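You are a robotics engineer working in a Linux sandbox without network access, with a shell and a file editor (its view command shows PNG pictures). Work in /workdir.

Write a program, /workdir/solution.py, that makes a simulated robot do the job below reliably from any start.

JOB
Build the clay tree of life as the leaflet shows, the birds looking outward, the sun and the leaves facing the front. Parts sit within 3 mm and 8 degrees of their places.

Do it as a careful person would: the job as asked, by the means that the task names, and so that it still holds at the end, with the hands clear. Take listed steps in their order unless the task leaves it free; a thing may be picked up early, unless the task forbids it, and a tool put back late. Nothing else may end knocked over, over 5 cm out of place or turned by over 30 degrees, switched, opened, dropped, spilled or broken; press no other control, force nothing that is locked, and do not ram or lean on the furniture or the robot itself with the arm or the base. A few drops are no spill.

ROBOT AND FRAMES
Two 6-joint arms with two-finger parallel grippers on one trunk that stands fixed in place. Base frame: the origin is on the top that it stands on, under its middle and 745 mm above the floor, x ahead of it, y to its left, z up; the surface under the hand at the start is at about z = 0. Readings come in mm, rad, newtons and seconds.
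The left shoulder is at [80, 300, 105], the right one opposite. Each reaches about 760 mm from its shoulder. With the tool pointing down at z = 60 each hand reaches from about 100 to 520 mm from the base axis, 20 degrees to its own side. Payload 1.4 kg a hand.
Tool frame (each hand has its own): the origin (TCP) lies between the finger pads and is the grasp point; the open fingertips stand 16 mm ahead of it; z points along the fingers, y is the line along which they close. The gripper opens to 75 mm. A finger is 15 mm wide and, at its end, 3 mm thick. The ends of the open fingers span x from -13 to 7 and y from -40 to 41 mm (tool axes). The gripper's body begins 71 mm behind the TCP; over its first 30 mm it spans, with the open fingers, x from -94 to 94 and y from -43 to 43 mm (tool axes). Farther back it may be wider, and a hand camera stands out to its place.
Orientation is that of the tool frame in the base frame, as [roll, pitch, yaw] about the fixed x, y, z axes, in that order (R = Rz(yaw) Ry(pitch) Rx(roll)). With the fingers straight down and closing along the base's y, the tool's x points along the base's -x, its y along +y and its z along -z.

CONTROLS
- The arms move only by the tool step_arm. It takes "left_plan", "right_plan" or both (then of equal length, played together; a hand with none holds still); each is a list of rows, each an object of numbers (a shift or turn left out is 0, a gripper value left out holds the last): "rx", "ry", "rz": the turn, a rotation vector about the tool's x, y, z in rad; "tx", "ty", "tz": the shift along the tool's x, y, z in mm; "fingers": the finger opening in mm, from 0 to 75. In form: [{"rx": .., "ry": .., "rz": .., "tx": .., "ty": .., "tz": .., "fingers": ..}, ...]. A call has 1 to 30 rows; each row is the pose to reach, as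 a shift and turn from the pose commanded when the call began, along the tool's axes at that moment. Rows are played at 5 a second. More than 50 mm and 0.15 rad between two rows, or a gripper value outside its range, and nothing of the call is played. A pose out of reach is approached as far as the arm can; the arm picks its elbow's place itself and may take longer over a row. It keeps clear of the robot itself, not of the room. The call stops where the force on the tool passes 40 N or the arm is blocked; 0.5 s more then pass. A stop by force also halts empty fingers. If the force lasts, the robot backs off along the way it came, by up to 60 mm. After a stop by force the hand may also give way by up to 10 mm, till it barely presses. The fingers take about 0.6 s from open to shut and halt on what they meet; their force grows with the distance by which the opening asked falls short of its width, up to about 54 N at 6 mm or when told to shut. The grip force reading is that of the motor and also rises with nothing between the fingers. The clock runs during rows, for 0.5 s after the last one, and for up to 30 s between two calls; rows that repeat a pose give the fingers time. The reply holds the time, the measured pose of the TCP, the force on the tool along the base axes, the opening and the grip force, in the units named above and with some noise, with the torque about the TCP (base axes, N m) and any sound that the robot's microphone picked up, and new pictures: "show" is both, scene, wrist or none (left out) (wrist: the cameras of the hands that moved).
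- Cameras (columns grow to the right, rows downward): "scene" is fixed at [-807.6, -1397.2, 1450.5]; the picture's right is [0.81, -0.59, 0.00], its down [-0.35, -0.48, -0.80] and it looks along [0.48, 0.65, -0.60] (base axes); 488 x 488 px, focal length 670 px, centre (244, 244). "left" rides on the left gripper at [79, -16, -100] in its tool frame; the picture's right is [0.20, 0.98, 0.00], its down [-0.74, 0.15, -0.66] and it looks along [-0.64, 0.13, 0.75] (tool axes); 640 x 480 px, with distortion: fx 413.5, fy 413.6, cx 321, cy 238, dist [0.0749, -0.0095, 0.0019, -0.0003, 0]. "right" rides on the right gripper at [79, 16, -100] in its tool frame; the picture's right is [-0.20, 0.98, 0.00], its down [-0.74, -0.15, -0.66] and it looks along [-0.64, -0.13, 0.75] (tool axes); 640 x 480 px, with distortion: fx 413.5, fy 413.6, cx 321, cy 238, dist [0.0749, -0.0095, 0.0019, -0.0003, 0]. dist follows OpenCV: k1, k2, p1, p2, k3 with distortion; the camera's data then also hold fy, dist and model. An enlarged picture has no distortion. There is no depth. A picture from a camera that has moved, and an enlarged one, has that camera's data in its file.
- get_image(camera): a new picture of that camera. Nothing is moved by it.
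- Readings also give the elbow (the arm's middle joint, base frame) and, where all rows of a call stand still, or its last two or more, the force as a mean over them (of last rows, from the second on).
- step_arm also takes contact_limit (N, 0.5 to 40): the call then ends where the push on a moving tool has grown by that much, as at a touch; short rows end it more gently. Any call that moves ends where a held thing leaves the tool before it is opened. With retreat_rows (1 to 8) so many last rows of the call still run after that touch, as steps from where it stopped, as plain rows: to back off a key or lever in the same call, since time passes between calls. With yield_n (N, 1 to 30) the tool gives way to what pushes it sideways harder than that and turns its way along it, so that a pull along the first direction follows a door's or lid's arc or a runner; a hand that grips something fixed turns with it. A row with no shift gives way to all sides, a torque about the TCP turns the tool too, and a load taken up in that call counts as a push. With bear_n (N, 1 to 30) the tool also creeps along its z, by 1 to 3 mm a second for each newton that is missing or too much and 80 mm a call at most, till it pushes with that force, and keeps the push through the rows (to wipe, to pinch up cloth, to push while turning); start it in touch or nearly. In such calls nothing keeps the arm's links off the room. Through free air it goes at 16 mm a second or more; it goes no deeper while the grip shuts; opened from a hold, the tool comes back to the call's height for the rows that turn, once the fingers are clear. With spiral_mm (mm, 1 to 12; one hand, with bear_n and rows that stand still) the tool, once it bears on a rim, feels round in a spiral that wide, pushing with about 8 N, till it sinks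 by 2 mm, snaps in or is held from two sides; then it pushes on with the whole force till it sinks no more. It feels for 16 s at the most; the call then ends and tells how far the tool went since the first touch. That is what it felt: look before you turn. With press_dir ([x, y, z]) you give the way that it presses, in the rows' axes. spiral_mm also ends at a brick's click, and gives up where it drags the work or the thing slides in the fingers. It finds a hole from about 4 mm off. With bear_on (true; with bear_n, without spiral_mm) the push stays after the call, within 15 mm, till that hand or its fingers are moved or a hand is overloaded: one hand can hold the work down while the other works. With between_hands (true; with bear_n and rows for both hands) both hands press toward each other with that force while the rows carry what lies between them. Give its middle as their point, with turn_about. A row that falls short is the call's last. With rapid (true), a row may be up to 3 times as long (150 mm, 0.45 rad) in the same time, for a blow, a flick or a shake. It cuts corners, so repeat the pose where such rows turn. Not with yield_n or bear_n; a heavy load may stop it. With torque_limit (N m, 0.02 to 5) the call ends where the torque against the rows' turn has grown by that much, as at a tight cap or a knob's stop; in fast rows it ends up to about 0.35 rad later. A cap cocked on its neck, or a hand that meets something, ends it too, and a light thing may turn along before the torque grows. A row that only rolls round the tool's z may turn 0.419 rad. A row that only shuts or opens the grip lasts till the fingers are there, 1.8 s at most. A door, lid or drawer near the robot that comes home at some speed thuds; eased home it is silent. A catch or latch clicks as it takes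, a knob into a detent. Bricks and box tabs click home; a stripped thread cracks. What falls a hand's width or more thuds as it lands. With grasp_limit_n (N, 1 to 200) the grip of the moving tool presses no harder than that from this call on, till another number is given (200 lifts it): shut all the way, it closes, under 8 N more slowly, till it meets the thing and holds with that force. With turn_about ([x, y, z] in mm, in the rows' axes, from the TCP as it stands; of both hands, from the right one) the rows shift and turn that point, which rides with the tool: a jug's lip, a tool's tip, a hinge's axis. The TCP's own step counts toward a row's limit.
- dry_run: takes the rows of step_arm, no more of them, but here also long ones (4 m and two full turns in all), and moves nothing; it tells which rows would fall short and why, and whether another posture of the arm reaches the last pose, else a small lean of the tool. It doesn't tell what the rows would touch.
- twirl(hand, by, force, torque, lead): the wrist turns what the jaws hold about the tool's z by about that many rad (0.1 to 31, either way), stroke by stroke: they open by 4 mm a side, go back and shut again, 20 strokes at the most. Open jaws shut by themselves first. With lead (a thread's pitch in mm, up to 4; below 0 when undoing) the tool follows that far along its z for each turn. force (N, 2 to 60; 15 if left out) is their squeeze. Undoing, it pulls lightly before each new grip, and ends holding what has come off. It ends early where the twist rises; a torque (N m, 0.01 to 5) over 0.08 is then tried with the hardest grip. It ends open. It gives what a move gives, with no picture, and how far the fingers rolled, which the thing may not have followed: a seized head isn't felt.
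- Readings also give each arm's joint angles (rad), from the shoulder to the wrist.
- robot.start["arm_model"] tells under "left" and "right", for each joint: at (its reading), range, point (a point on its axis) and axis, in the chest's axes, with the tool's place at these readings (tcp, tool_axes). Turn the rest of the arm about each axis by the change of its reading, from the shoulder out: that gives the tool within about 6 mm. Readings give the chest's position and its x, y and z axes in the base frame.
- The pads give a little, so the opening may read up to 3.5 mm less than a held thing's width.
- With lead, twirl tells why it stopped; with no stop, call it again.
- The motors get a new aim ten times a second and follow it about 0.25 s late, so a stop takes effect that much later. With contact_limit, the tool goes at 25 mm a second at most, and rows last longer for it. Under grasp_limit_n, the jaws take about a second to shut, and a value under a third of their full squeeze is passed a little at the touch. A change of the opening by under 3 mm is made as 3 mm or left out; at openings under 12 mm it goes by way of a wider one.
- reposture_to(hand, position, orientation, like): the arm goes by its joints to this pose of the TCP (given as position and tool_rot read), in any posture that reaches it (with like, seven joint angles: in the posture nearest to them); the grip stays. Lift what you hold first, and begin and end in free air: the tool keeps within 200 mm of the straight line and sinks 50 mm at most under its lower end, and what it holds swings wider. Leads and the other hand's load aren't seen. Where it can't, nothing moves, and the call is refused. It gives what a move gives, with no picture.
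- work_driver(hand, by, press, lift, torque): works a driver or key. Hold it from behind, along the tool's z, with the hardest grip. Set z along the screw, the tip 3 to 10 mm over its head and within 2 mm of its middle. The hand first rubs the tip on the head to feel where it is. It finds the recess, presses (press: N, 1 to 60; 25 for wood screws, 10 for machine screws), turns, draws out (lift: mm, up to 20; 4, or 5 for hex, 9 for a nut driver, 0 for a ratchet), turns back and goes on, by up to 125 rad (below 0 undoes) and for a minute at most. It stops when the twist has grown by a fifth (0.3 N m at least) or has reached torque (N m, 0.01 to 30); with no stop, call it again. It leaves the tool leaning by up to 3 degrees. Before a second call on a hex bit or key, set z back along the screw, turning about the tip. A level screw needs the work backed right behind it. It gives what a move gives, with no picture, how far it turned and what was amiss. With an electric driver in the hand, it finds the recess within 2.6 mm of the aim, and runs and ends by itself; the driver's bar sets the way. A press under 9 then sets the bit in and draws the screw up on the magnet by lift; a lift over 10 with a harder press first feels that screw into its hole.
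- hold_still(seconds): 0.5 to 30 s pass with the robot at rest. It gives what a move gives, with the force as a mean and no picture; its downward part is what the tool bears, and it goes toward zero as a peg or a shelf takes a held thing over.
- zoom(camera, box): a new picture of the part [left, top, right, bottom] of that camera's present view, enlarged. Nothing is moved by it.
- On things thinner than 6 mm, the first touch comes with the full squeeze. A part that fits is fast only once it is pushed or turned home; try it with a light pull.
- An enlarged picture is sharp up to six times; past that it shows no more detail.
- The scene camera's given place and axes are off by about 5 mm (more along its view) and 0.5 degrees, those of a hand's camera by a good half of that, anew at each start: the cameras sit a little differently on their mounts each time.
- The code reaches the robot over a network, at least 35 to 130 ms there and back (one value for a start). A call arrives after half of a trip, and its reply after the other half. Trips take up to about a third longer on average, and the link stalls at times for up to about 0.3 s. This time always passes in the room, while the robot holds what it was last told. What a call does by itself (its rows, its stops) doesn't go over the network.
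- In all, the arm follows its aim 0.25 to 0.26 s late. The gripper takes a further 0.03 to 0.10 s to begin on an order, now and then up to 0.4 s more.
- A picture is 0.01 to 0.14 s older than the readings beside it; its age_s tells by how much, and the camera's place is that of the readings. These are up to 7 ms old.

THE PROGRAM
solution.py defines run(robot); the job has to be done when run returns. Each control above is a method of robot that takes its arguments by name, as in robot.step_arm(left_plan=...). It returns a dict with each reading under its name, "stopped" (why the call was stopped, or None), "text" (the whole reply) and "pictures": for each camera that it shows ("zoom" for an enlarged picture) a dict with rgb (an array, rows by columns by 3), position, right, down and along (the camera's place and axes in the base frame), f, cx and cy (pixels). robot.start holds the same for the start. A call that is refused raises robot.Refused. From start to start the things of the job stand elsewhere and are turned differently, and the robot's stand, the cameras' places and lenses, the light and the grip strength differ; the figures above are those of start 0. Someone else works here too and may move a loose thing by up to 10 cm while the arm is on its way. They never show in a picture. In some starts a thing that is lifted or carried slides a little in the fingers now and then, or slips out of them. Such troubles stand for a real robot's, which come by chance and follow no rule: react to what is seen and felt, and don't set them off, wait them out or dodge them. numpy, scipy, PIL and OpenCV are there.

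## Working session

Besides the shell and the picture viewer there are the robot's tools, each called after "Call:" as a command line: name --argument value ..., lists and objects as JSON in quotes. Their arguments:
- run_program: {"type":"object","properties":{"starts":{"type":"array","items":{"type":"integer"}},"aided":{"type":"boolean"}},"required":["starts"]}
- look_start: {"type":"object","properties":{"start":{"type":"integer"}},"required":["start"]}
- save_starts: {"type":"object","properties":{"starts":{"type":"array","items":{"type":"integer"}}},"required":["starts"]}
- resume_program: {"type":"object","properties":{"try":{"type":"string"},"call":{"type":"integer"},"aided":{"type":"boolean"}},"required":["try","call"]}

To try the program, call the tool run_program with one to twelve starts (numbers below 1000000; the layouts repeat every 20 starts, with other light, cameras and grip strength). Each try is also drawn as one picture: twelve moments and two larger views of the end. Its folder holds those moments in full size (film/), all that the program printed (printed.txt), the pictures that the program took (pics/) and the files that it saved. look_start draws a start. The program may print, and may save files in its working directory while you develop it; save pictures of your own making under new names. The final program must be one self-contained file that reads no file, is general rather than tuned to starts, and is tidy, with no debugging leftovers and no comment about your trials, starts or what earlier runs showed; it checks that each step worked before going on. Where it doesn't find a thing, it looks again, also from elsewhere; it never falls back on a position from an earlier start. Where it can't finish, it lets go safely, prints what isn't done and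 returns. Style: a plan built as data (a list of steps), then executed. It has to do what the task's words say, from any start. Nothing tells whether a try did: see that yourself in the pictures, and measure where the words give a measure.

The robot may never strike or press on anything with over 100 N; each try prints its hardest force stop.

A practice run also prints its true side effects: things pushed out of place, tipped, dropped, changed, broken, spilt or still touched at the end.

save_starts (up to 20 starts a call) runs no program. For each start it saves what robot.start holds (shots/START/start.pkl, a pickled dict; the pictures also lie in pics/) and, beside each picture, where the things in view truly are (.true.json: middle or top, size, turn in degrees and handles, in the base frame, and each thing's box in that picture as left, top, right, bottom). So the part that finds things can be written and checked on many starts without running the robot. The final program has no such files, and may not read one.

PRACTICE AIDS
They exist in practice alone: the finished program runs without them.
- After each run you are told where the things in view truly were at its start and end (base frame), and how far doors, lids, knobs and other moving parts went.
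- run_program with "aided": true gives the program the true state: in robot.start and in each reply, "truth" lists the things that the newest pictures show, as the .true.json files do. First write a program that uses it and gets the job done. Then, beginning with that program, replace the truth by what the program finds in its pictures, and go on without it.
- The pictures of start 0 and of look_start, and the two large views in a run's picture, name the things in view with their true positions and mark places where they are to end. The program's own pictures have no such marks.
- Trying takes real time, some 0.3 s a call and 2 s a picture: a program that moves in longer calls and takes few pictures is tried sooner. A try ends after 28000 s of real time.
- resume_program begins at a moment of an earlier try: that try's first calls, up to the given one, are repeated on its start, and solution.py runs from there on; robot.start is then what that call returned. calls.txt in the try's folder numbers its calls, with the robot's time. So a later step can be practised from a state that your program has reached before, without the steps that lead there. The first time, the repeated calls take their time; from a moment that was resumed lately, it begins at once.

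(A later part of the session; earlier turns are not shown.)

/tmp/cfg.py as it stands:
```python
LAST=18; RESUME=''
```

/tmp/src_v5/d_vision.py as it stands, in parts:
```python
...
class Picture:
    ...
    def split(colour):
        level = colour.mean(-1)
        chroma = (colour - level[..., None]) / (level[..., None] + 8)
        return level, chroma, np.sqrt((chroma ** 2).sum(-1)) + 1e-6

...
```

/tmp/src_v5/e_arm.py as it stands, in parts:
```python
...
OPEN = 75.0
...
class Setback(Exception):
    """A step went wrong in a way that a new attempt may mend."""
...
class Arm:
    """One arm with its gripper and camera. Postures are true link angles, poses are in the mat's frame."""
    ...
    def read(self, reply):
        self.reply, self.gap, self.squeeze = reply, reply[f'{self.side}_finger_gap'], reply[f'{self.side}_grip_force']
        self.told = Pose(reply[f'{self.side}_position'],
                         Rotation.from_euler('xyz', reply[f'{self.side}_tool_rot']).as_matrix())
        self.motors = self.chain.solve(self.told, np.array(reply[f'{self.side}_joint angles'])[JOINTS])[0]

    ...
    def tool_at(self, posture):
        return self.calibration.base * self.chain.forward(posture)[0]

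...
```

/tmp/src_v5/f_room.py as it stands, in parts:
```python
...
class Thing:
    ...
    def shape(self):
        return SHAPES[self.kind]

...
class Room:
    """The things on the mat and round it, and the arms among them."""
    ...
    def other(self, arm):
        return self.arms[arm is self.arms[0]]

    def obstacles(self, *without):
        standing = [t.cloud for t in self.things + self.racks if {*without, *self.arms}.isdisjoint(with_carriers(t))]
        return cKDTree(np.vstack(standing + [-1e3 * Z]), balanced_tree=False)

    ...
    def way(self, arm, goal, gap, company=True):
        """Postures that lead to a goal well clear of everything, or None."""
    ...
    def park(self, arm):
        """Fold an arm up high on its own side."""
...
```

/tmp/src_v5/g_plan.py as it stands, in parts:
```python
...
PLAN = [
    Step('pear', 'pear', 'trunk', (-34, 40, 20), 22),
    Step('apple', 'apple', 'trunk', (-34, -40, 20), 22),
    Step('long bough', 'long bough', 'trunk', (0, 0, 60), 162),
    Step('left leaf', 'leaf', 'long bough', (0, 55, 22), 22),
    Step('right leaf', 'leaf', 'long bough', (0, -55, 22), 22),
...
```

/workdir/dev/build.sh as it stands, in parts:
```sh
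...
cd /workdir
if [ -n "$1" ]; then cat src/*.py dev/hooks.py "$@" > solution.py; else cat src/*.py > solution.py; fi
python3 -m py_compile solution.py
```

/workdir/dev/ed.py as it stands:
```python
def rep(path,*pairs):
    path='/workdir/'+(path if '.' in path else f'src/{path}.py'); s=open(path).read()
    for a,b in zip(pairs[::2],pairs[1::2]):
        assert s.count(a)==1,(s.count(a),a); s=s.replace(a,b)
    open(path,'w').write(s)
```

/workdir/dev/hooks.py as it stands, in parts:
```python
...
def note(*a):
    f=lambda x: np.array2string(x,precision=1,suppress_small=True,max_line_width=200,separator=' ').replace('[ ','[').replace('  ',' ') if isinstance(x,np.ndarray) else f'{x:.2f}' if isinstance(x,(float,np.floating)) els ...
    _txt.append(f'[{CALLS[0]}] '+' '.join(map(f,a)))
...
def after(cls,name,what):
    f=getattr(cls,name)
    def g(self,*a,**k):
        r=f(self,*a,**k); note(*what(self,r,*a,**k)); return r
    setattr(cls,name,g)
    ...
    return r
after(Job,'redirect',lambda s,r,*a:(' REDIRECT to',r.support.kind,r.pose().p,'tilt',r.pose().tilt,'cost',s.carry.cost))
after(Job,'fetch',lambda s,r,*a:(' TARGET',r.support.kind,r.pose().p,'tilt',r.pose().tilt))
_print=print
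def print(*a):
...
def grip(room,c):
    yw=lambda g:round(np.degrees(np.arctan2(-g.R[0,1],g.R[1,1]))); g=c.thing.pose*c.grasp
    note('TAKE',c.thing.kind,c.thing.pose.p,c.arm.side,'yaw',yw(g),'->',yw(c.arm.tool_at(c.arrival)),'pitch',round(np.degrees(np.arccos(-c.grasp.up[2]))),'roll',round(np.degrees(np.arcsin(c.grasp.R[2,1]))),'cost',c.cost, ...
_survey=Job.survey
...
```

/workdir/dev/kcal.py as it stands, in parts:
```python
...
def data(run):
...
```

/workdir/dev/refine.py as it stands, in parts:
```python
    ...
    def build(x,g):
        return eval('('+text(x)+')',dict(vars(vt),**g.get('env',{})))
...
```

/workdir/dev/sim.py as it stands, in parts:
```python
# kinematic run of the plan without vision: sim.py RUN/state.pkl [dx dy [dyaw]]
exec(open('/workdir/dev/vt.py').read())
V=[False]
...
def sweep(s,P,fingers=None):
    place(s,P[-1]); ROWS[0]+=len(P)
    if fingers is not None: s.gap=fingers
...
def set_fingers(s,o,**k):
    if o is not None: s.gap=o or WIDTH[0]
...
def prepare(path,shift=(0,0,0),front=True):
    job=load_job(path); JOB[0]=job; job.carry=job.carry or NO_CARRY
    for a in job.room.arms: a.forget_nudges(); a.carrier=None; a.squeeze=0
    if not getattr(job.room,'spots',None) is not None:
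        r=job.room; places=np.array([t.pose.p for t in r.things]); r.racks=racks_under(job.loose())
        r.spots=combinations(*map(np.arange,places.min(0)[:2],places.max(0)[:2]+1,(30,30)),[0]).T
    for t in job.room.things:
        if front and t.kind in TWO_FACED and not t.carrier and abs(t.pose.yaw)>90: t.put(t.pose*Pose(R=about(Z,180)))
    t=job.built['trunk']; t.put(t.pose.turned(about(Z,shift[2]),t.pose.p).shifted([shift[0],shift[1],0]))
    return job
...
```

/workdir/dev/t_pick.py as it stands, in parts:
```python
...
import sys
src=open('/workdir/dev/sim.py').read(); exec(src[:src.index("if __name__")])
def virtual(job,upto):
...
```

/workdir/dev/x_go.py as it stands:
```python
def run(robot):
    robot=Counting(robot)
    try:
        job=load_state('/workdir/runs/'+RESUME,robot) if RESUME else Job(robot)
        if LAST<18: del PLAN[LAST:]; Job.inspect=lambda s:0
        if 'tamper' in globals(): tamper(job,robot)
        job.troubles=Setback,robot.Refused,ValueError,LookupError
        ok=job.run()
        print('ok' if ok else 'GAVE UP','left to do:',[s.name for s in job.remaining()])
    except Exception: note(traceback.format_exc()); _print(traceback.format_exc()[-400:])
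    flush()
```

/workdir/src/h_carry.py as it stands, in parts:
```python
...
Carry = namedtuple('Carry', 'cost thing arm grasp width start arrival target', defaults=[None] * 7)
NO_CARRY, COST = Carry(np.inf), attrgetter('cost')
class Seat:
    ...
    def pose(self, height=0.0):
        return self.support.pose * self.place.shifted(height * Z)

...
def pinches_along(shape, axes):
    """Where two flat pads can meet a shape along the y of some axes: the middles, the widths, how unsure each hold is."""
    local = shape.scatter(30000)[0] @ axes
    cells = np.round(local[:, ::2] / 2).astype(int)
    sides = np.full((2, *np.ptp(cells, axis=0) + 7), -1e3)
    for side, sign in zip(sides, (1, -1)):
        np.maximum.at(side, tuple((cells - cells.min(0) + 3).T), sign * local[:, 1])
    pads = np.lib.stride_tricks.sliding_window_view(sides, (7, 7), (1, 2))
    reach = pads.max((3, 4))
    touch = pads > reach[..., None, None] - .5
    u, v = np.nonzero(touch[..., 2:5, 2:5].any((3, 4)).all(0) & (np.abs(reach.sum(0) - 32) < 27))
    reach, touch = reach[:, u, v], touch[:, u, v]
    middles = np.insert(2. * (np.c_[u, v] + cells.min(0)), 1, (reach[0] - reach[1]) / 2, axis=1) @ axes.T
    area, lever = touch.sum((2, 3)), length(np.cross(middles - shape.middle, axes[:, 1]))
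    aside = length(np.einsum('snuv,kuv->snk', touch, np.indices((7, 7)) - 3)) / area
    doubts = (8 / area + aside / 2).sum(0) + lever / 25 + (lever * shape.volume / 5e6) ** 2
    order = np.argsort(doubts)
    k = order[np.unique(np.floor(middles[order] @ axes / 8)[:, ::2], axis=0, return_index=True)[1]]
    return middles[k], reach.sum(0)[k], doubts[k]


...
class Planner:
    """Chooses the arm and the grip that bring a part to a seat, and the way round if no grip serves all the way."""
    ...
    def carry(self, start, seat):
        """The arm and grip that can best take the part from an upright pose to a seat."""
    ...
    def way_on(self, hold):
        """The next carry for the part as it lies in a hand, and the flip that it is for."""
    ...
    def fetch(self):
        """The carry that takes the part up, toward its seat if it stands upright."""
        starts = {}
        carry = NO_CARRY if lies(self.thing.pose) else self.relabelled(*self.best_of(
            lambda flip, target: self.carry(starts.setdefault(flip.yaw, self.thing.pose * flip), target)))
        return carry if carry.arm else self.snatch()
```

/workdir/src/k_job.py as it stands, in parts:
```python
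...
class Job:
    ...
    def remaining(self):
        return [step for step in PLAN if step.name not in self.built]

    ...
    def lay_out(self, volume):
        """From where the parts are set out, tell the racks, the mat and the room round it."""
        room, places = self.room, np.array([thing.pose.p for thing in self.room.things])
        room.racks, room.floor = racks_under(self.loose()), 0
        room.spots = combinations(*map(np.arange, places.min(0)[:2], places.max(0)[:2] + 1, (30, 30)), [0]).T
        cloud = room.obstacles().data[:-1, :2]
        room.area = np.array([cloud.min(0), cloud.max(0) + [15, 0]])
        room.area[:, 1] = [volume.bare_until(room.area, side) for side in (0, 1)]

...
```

```bash
cd /workdir; python3 - <<'EOF'
import sys; sys.path.insert(0,'/workdir/dev')
from ed import rep
rep('k_job','cloud.max(0) + [15, 0]','cloud.max(0) + [40, 0]')
rep('h_carry','''    doubts = (8 / area + aside / 2).sum(0) + lever / 25 + (lever * shape.volume / 5e6) ** 2
''','''    doubts = (8 / area + aside / 2).sum(0) + lever / 25 + (lever * shape.volume / 5e6) ** 2 + 6 * abs(np.prod(axes[2, 1:]))
''')
s=open('dev/hooks.py').read()
s=s.replace("""after(Job,'redirect',lambda s,r,*a:(' REDIRECT to',r.support.kind,r.pose().p,'tilt',r.pose().tilt,'cost',s.carry.cost))
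after(Job,'fetch',lambda s,r,*a:(' TARGET',r.support.kind,r.pose().p,'tilt',r.pose().tilt))
""","""def _tg(c):
    t=c.target
    return ('none',) if t is None else ('HANDOVER at',c.arm.tool_at(c.arrival).p) if isinstance(t,Carry) else (t.support.kind,t.pose().p,'tilt',t.pose().tilt)
after(Job,'redirect',lambda s,r,*a:(' REDIRECT to',*_tg(s.carry),'cost',s.carry.cost))
after(Job,'fetch',lambda s,r,*a:(' TARGET',*_tg(s.carry),'as planned',bool(r)))
""").replace("""'->',yw(c.arm.tool_at(c.arrival)),'pitch'""","""'w',c.width,'at',c.grasp(8*Z),'pitch'""").replace("'lies',c.thing.pose.tilt)","'lies',c.thing.pose.tilt,'FROM HAND' if c.thing.carrier in room.arms else '')")
open('dev/hooks.py','w').write(s)
s=open('dev/sim.py').read()
s=s.replace("job.carry=job.carry or NO_CARRY","job.carry=job.carry or NO_CARRY; job.room.area[1,0]=max(job.room.area[1,0],job.room.obstacles().data[:-1,0].max()+40)")
open('dev/sim.py','w').write(s)
EOF
cat > dev/x_slip.py <<'EOF'
# forced slip-outs: DROPS (from the cfg) = how many, or a list of step names
def tamper(job,robot):
    global PATIENCE
    PATIENCE=40; n=int(os.getcwd().split('start')[-1]); rng=np.random.default_rng(n); names=[s.name for s in PLAN]
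    todo=set(DROPS(n,names)); note('DROPS',sorted(todo)); sw=Arm.sweep; tr=Room.travel; armed=[None]
    def travel(s,arm,goal,fingers=None,check=None):
        st=job.remaining()[0].name if job.remaining() else None
        if arm.held and st in todo and arm.held.kind!='trunk':
            todo.discard(st); way=s.way(arm,goal,arm.gap)
            if way is None: s.park(s.other(arm)); way=s.way(arm,goal,arm.gap)
            k=int(np.clip(len(way)*rng.uniform(0,1),0,len(way)-2))
            if k: arm.sweep(way[:k])
            note('DROP',st,'at',arm.pose.p,k,'of',len(way))
            with suppress(Setback): arm.sweep(way[k:k+1],min(arm.gap+16,OPEN))
            with suppress(Setback): arm.set_fingers(0)
            raise Setback('forced slip')
        return tr(s,arm,goal,fingers,check)
    Room.travel=travel
EOF
cat > dev/slip.sh <<'EOF'
#!/bin/sh
# slip.sh LAST 'python expression in n,names' [RUN/state.pkl]
cd /workdir; echo "LAST=$1; RESUME='$3'; DROPS=lambda n,names: $2" > /tmp/cfg.py; dev/build.sh /tmp/cfg.py dev/x_slip.py dev/x_go.py
EOF
chmod +x dev/slip.sh
(timeout 500 dev/py sim.py 021_start1/state_0.pkl > /tmp/o1.txt 2>&1 & timeout 500 dev/py t_pick.py 8 11 12 15 'kind=long bough' 'kind=short bough' > /tmp/o2.txt 2>&1; wait); cat /tmp/o1.txt /tmp/o2.txt | cut -c1-200 | sed 's/  */ /g'
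```

```text
pear [351. 405. 15.] left yaw 92 pitch 35 w24 at[0, 0, 13] cost 6.9 tilt 0 watcher [-141. -214. 113.] angle 80 (5s)
apple [ 351. -284. 16.] right yaw -63 pitch 40 w26 at[1, -1, 13] cost 8.0 tilt 0 watcher [-82. 244. 111.] angle 82 (2s)
long bough [480. 315. 0.] left yaw -75 pitch 45 w37 at[0, 1, 15] cost 5.2 tilt 0 watcher [-229. -115. 113.] angle 86 (3s)
leaf [351. 289. 17.] left yaw -89 pitch 40 w8 at[0, 1, 24] cost 2.6 tilt 0 watcher [-229. -115. 113.] angle 92 (1s)
leaf [ 266. -283. 17.] right yaw 90 pitch 10 w8 at[0, -1, 25] cost 11.6 tilt 0 STOP peg rack [ 266. -283.] tilt 0 watcher [-203. 182. 220.] angle 42 (37s)
leaf [ 266. -283. 16.] right yaw -90 pitch 25 w8 at[0, -1, 25] cost 4.6 tilt 0 watcher [-252. 51. 111.] angle 76 (2s)
pink flower [266. 347. 17.] left yaw -75 pitch 25 w33 at[0, -1, 16] cost 1.8 tilt 0 watcher [-242. -99. 101.] angle 86 (3s)
pink flower [ 351. -167. 18.] right yaw 105 pitch 25 w33 at[0, 1, 16] cost 1.7 tilt 0 watcher [-293. 112. 155.] angle 90 (4s)
holder [266. 289. 16.] left yaw 47 pitch 25 w24 at[-1, -1, 23] cost 1.3 tilt 0 watcher [ 83. -309. 142.] angle 57 (3s)
holder [ 350. -225. 16.] right yaw 74 pitch 25 w24 at[0, -2, 23] cost 1.8 tilt 0 watcher [-230. 114. 111.] angle 76 (4s)
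bead [351. 463. -0.] left yaw 106 pitch 35 w40 at[-1, 3, 15] cost 5.0 tilt 0 watcher [ 5. -264. 92.] angle 75 (2s)
short bough [ 481. -259. 0.] right yaw 50 pitch 30 w37 at[-1, -1, 15] cost 6.7 tilt 1 watcher [-193. 170. 111.] angle 72 (3s)
sun [ 351. -341. 0.] right yaw 91 pitch 5 w14 at[0, -1, 42] cost 10.6 tilt 0 STOP mat [266. -74.] tilt 0 (7s)
sun [266. -74. 0.] left yaw -90 pitch 40 w14 at[0, -2, 43] cost 2.9 tilt 0 watcher [-229. -115. 113.] angle 91 (2s)
yellow flower [266. 406. 17.] left yaw 75 pitch 30 w33 at[0, 2, 16] cost 3.9 tilt 0 watcher [-229. -115. 113.] angle 78 (3s)
yellow flower [ 266. -168. 18.] right yaw 105 pitch 30 w33 at[0, 2, 16] cost 2.8 tilt 1 watcher [-252. 51. 111.] angle 78 (2s)
bird [351. 347. 17.] left yaw 95 pitch 28 w21 at[0, 0, 16] cost 5.6 tilt 1 watcher [-240. -213. 141.] angle 91 (7s)
bird [ 266. -225. 18.] left yaw -90 pitch 35 w21 at[0, 0, 16] cost 3.0 tilt 1 watcher [-251. -51. 113.] angle 80 (3s)
candle [266. 462. 0.] left yaw 3 pitch 40 w14 at[4, 0, 41] cost 3.7 tilt 0 watcher [-192. -170. 113.] angle 80 (4s)
candle [ 266. -344. -0.] right yaw -52 pitch 40 w14 at[2, -4, 41] cost 4.0 tilt 2 watcher [-230. 114. 111.] angle 91 (4s)
[((60, 0), 7), ((60, 2), 21), ((60, 3), 14), ((60, 4), 22), ((60, 5), 4), ((60, 6), 2), ((60, 7), 1), ((120, 0), 1), ((120, 4), 4), ((120, 5), 1), ((120, 6), 1), ((200, 0), 1)] 52.4 [1493]
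8 long bough [502. 313. 24.] tilt 114 ok l p165 w42 at[0,-2,5] c12.2 | r p55 w37 at[-1,-1,15] c0.0 HAND 61s
11 long bough [447. 191. 24.] tilt 105 FAIL cannot reach l p90 w24 at[-4,10,11] c6.8 | r p65 w37 at[1,-1,15] c0.0 HAND 68s
11 short bough [ 503. -259. 27.] tilt 121 ok r p165 w42 at[2,5,5] c13.0 | l p25 w37 at[-1,1,15] c0.0 HAND 70s
12 long bough [503. 321. 23.] tilt 111 ok l p159 w42 at[-1,-1,5] c12.1 | r p55 w37 at[-1,-1,15] c0.0 HAND 60s
15 long bough [513. 329. 19.] tilt 107 FAIL no hand can take the long bough 2s
```

```bash
cd /workdir; dev/slip.sh 3 'names[:3]'
```

```text
(no output)
```

Call:
run_program --starts '[4,5,6,7]' --aided true

```text
start 4: the program ran to its end; ended at 1365 s after 499 calls; force stops 0; side effects: none; picture: runs/022_start4/film.png
truly, at the start (base frame, mm): tree trunk middle [330.0, 95.0, 90.0], turned -90.0 degrees; long bough middle [460.0, 315.0, 35.0], turned -90.0 degrees; trunk bead middle [330.0, 462.0, 29.0], turned -90.0 degrees; short bough middle [460.0, -260.0, 32.0], turned -90.0 degrees; clay sun middle [330.0, -342.0, 47.0], turned -90.0 degrees; clay leaf middle [330.0, 289.0, 37.0], turned -90.0 degrees; pink clay flower middle [245.0, 346.0, 33.0], turned -90.0 degrees; candle holder middle [245.0, 288.0, 29.0], turned -90.0 degrees; yellow clay flower middle [245.0, 404.0, 33.0], turned -90.0 degrees; clay bird middle [330.0, 347.0, 37.0], turned -90.0 degrees; thin candle middle [245.0, 462.0, 47.0], turned -90.0 degrees; clay leaf middle [245.0, -283.0, 37.0], turned -90.0 degrees; yellow clay flower middle [245.0, -168.0, 33.0], turned -90.0 degrees; thin candle middle [245.0, -342.0, 47.0], turned -90.0 degrees; clay pear middle [330.0, 404.0, 33.0], turned -90.0 degrees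; clay apple middle [330.0, -284.0, 31.0], turned -90.0 degrees
truly, at the end (base frame, mm): tree trunk middle [330.0, 95.0, 90.0], turned -90.0 degrees; long bough middle [332.0, 95.0, 95.0], turned 90.0 degrees; trunk bead middle [330.0, 462.0, 29.0], turned -90.0 degrees; short bough middle [460.0, -260.0, 32.0], turned -90.0 degrees; clay sun middle [330.0, -342.0, 47.0], turned -90.0 degrees; clay leaf middle [330.0, 288.0, 37.0], turned -89.0 degrees; pink clay flower middle [245.0, 346.0, 33.0], turned -90.0 degrees; candle holder middle [245.0, 288.0, 29.0], turned -90.0 degrees; clay bird middle [330.0, 347.0, 37.0], turned -90.0 degrees; thin candle middle [245.0, 462.0, 47.0], turned -90.0 degrees; clay leaf middle [245.0, -283.0, 37.0], turned -90.0 degrees; pink clay flower middle [330.0, -169.0, 33.0], turned -89.0 degrees; candle holder middle [330.0, -226.0, 29.0], turned -90.0 degrees; yellow clay flower middle [245.0, -168.0, 33.0], turned -90.0 degrees; clay bird middle [245.0, -225.0, 37.0], turned -90.0 degrees; thin candle middle [245.0, -342.0, 47.0], turned -90.0 degrees
ok left to do: []

start 5: the program ran to its end; ended at 1407 s after 473 calls; force stops 0; side effects: none; picture: runs/022_start5/film.png
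truly, at the start (base frame, mm): tree trunk middle [330.0, 95.0, 90.0], turned -90.0 degrees; long bough middle [460.0, 315.0, 35.0], turned -90.0 degrees; trunk bead middle [330.0, 462.0, 29.0], turned -90.0 degrees; short bough middle [460.0, -260.0, 32.0], turned -90.0 degrees; clay sun middle [330.0, -342.0, 47.0], turned -90.0 degrees; clay leaf middle [330.0, 289.0, 37.0], turned -90.0 degrees; pink clay flower middle [245.0, 346.0, 33.0], turned -90.0 degrees; candle holder middle [245.0, 288.0, 29.0], turned -90.0 degrees; yellow clay flower middle [245.0, 404.0, 33.0], turned -90.0 degrees; clay bird middle [330.0, 347.0, 37.0], turned -90.0 degrees; thin candle middle [245.0, 462.0, 47.0], turned -90.0 degrees; clay leaf middle [245.0, -283.0, 37.0], turned -90.0 degrees; pink clay flower middle [330.0, -168.0, 33.0], turned -90.0 degrees; candle holder middle [330.0, -226.0, 29.0], turned -90.0 degrees; clay bird middle [245.0, -225.0, 37.0], turned -90.0 degrees; thin candle middle [245.0, -342.0, 47.0], turned -90.0 degrees
truly, at the end (base frame, mm): tree trunk middle [330.0, 95.0, 90.0], turned -90.0 degrees; long bough middle [332.0, 95.0, 95.0], turned -91.0 degrees; trunk bead middle [330.0, 462.0, 29.0], turned -90.0 degrees; short bough middle [460.0, -260.0, 32.0], turned -90.0 degrees; clay sun middle [330.0, -342.0, 47.0], turned -90.0 degrees; clay leaf middle [330.0, 289.0, 37.0], turned -90.0 degrees; pink clay flower middle [245.0, 346.0, 33.0], turned -90.0 degrees; candle holder middle [245.0, 288.0, 29.0], turned -90.0 degrees; yellow clay flower middle [245.0, 404.0, 33.0], turned -90.0 degrees; clay bird middle [330.0, 347.0, 37.0], turned -90.0 degrees; thin candle middle [245.0, 462.0, 47.0], turned -90.0 degrees; clay leaf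 middle [245.0, -283.0, 37.0], turned -90.0 degrees; pink clay flower middle [330.0, -168.0, 33.0], turned -90.0 degrees; candle holder middle [330.0, -226.0, 29.0], turned -90.0 degrees; yellow clay flower middle [245.0, -168.0, 33.0], turned -90.0 degrees; clay bird middle [245.0, -225.0, 37.0], turned -90.0 degrees
ok left to do: []

start 6: the program ran to its end; ended at 2941 s after 1007 calls; force stops 2, the hardest at 40 N; side effects: none; picture: runs/022_start6/film.png
truly, at the start (base frame, mm): tree trunk middle [330.0, 95.0, 90.0], turned -90.0 degrees; long bough middle [460.0, 315.0, 35.0], turned -90.0 degrees; trunk bead middle [330.0, 462.0, 29.0], turned -90.0 degrees; short bough middle [460.0, -260.0, 32.0], turned -90.0 degrees; clay sun middle [330.0, -342.0, 47.0], turned -90.0 degrees; clay leaf middle [330.0, 289.0, 37.0], turned -90.0 degrees; pink clay flower middle [245.0, 346.0, 33.0], turned -90.0 degrees; candle holder middle [245.0, 288.0, 29.0], turned -90.0 degrees; yellow clay flower middle [245.0, 404.0, 33.0], turned -90.0 degrees; clay bird middle [330.0, 347.0, 37.0], turned -90.0 degrees; clay leaf middle [245.0, -283.0, 37.0], turned -90.0 degrees; yellow clay flower middle [245.0, -168.0, 33.0], turned -90.0 degrees; thin candle middle [245.0, -342.0, 47.0], turned -90.0 degrees; clay pear middle [330.0, 404.0, 33.0], turned -90.0 degrees; clay apple middle [330.0, -284.0, 31.0], turned -90.0 degrees; teal t-shirt middle [326.0, -512.0, 36.0], its own corners (two of the hem, then the upper outer ends) [[331.0, -591.0, 5.0], [322.0, -519.0, 5.0], [424.0, -463.0, 5.0], [249.0, -567.0, 5.0]], the middle of its top edge [349.0, -428.0, 9.0], 21% lying open
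truly, at the end (base frame, mm): tree trunk middle [331.0, 94.0, 90.0], turned -90.0 degrees; long bough middle [333.0, 94.0, 95.0], turned -92.0 degrees; trunk bead middle [331.0, 461.0, 29.0], turned -90.0 degrees; short bough middle [461.0, -261.0, 32.0], turned -96.0 degrees; clay sun middle [329.0, -339.0, 22.0], turned -93.0 degrees; clay leaf middle [330.0, 288.0, 37.0], turned -93.0 degrees; pink clay flower middle [246.0, 345.0, 33.0], turned -90.0 degrees; candle holder middle [245.0, 288.0, 29.0], turned -102.0 degrees; yellow clay flower middle [246.0, 403.0, 33.0], turned -90.0 degrees; clay bird middle [330.0, 345.0, 37.0], turned 104.0 degrees; thin candle middle [246.0, 461.0, 47.0], turned -90.0 degrees; clay leaf middle [244.0, -285.0, 37.0], turned -65.0 degrees; pink clay flower middle [332.0, -170.0, 33.0], turned -84.0 degrees; candle holder middle [331.0, -227.0, 29.0], turned -90.0 degrees; yellow clay flower middle [246.0, -169.0, 33.0], turned -90.0 degrees; clay bird middle [245.0, -226.0, 37.0], turned -18.0 degrees
ok left to do: []

start 7: the program ran to its end; ended at 1440 s after 536 calls; force stops 0; side effects: none; picture: runs/022_start7/film.png
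truly, at the start (base frame, mm): tree trunk middle [330.0, 95.0, 90.0], turned -90.0 degrees; long bough middle [460.0, 315.0, 35.0], turned -90.0 degrees; trunk bead middle [330.0, 462.0, 29.0], turned -90.0 degrees; short bough middle [460.0, -260.0, 32.0], turned -90.0 degrees; clay sun middle [330.0, -342.0, 47.0], turned -90.0 degrees; clay leaf middle [330.0, 289.0, 37.0], turned -90.0 degrees; pink clay flower middle [245.0, 346.0, 33.0], turned -90.0 degrees; candle holder middle [245.0, 288.0, 29.0], turned -90.0 degrees; yellow clay flower middle [245.0, 404.0, 33.0], turned -90.0 degrees; clay bird middle [330.0, 347.0, 37.0], turned -90.0 degrees; thin candle middle [245.0, 462.0, 47.0], turned -90.0 degrees; clay leaf middle [245.0, -283.0, 37.0], turned -90.0 degrees; pink clay flower middle [330.0, -168.0, 33.0], turned -90.0 degrees; candle holder middle [330.0, -226.0, 29.0], turned -90.0 degrees; clay bird middle [245.0, -225.0, 37.0], turned -90.0 degrees; thin candle middle [245.0, -342.0, 47.0], turned -90.0 degrees
truly, at the end (base frame, mm): tree trunk middle [330.0, 95.0, 90.0], turned -90.0 degrees; long bough middle [332.0, 94.0, 95.0], turned -89.0 degrees; trunk bead middle [330.0, 462.0, 29.0], turned -90.0 degrees; short bough middle [460.0, -260.0, 32.0], turned -90.0 degrees; clay sun middle [330.0, -342.0, 47.0], turned -90.0 degrees; clay leaf middle [330.0, 289.0, 37.0], turned -90.0 degrees; pink clay flower middle [245.0, 346.0, 33.0], turned -90.0 degrees; candle holder middle [245.0, 288.0, 29.0], turned -90.0 degrees; yellow clay flower middle [245.0, 404.0, 33.0], turned -90.0 degrees; clay bird middle [330.0, 347.0, 37.0], turned -90.0 degrees; thin candle middle [245.0, 462.0, 47.0], turned -90.0 degrees; clay leaf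 middle [245.0, -283.0, 37.0], turned -90.0 degrees; pink clay flower middle [331.0, -169.0, 33.0], turned -95.0 degrees; candle holder middle [330.0, -226.0, 29.0], turned -90.0 degrees; yellow clay flower middle [245.0, -168.0, 33.0], turned -90.0 degrees; clay bird middle [245.0, -225.0, 37.0], turned -90.0 degrees
ok left to do: []
```

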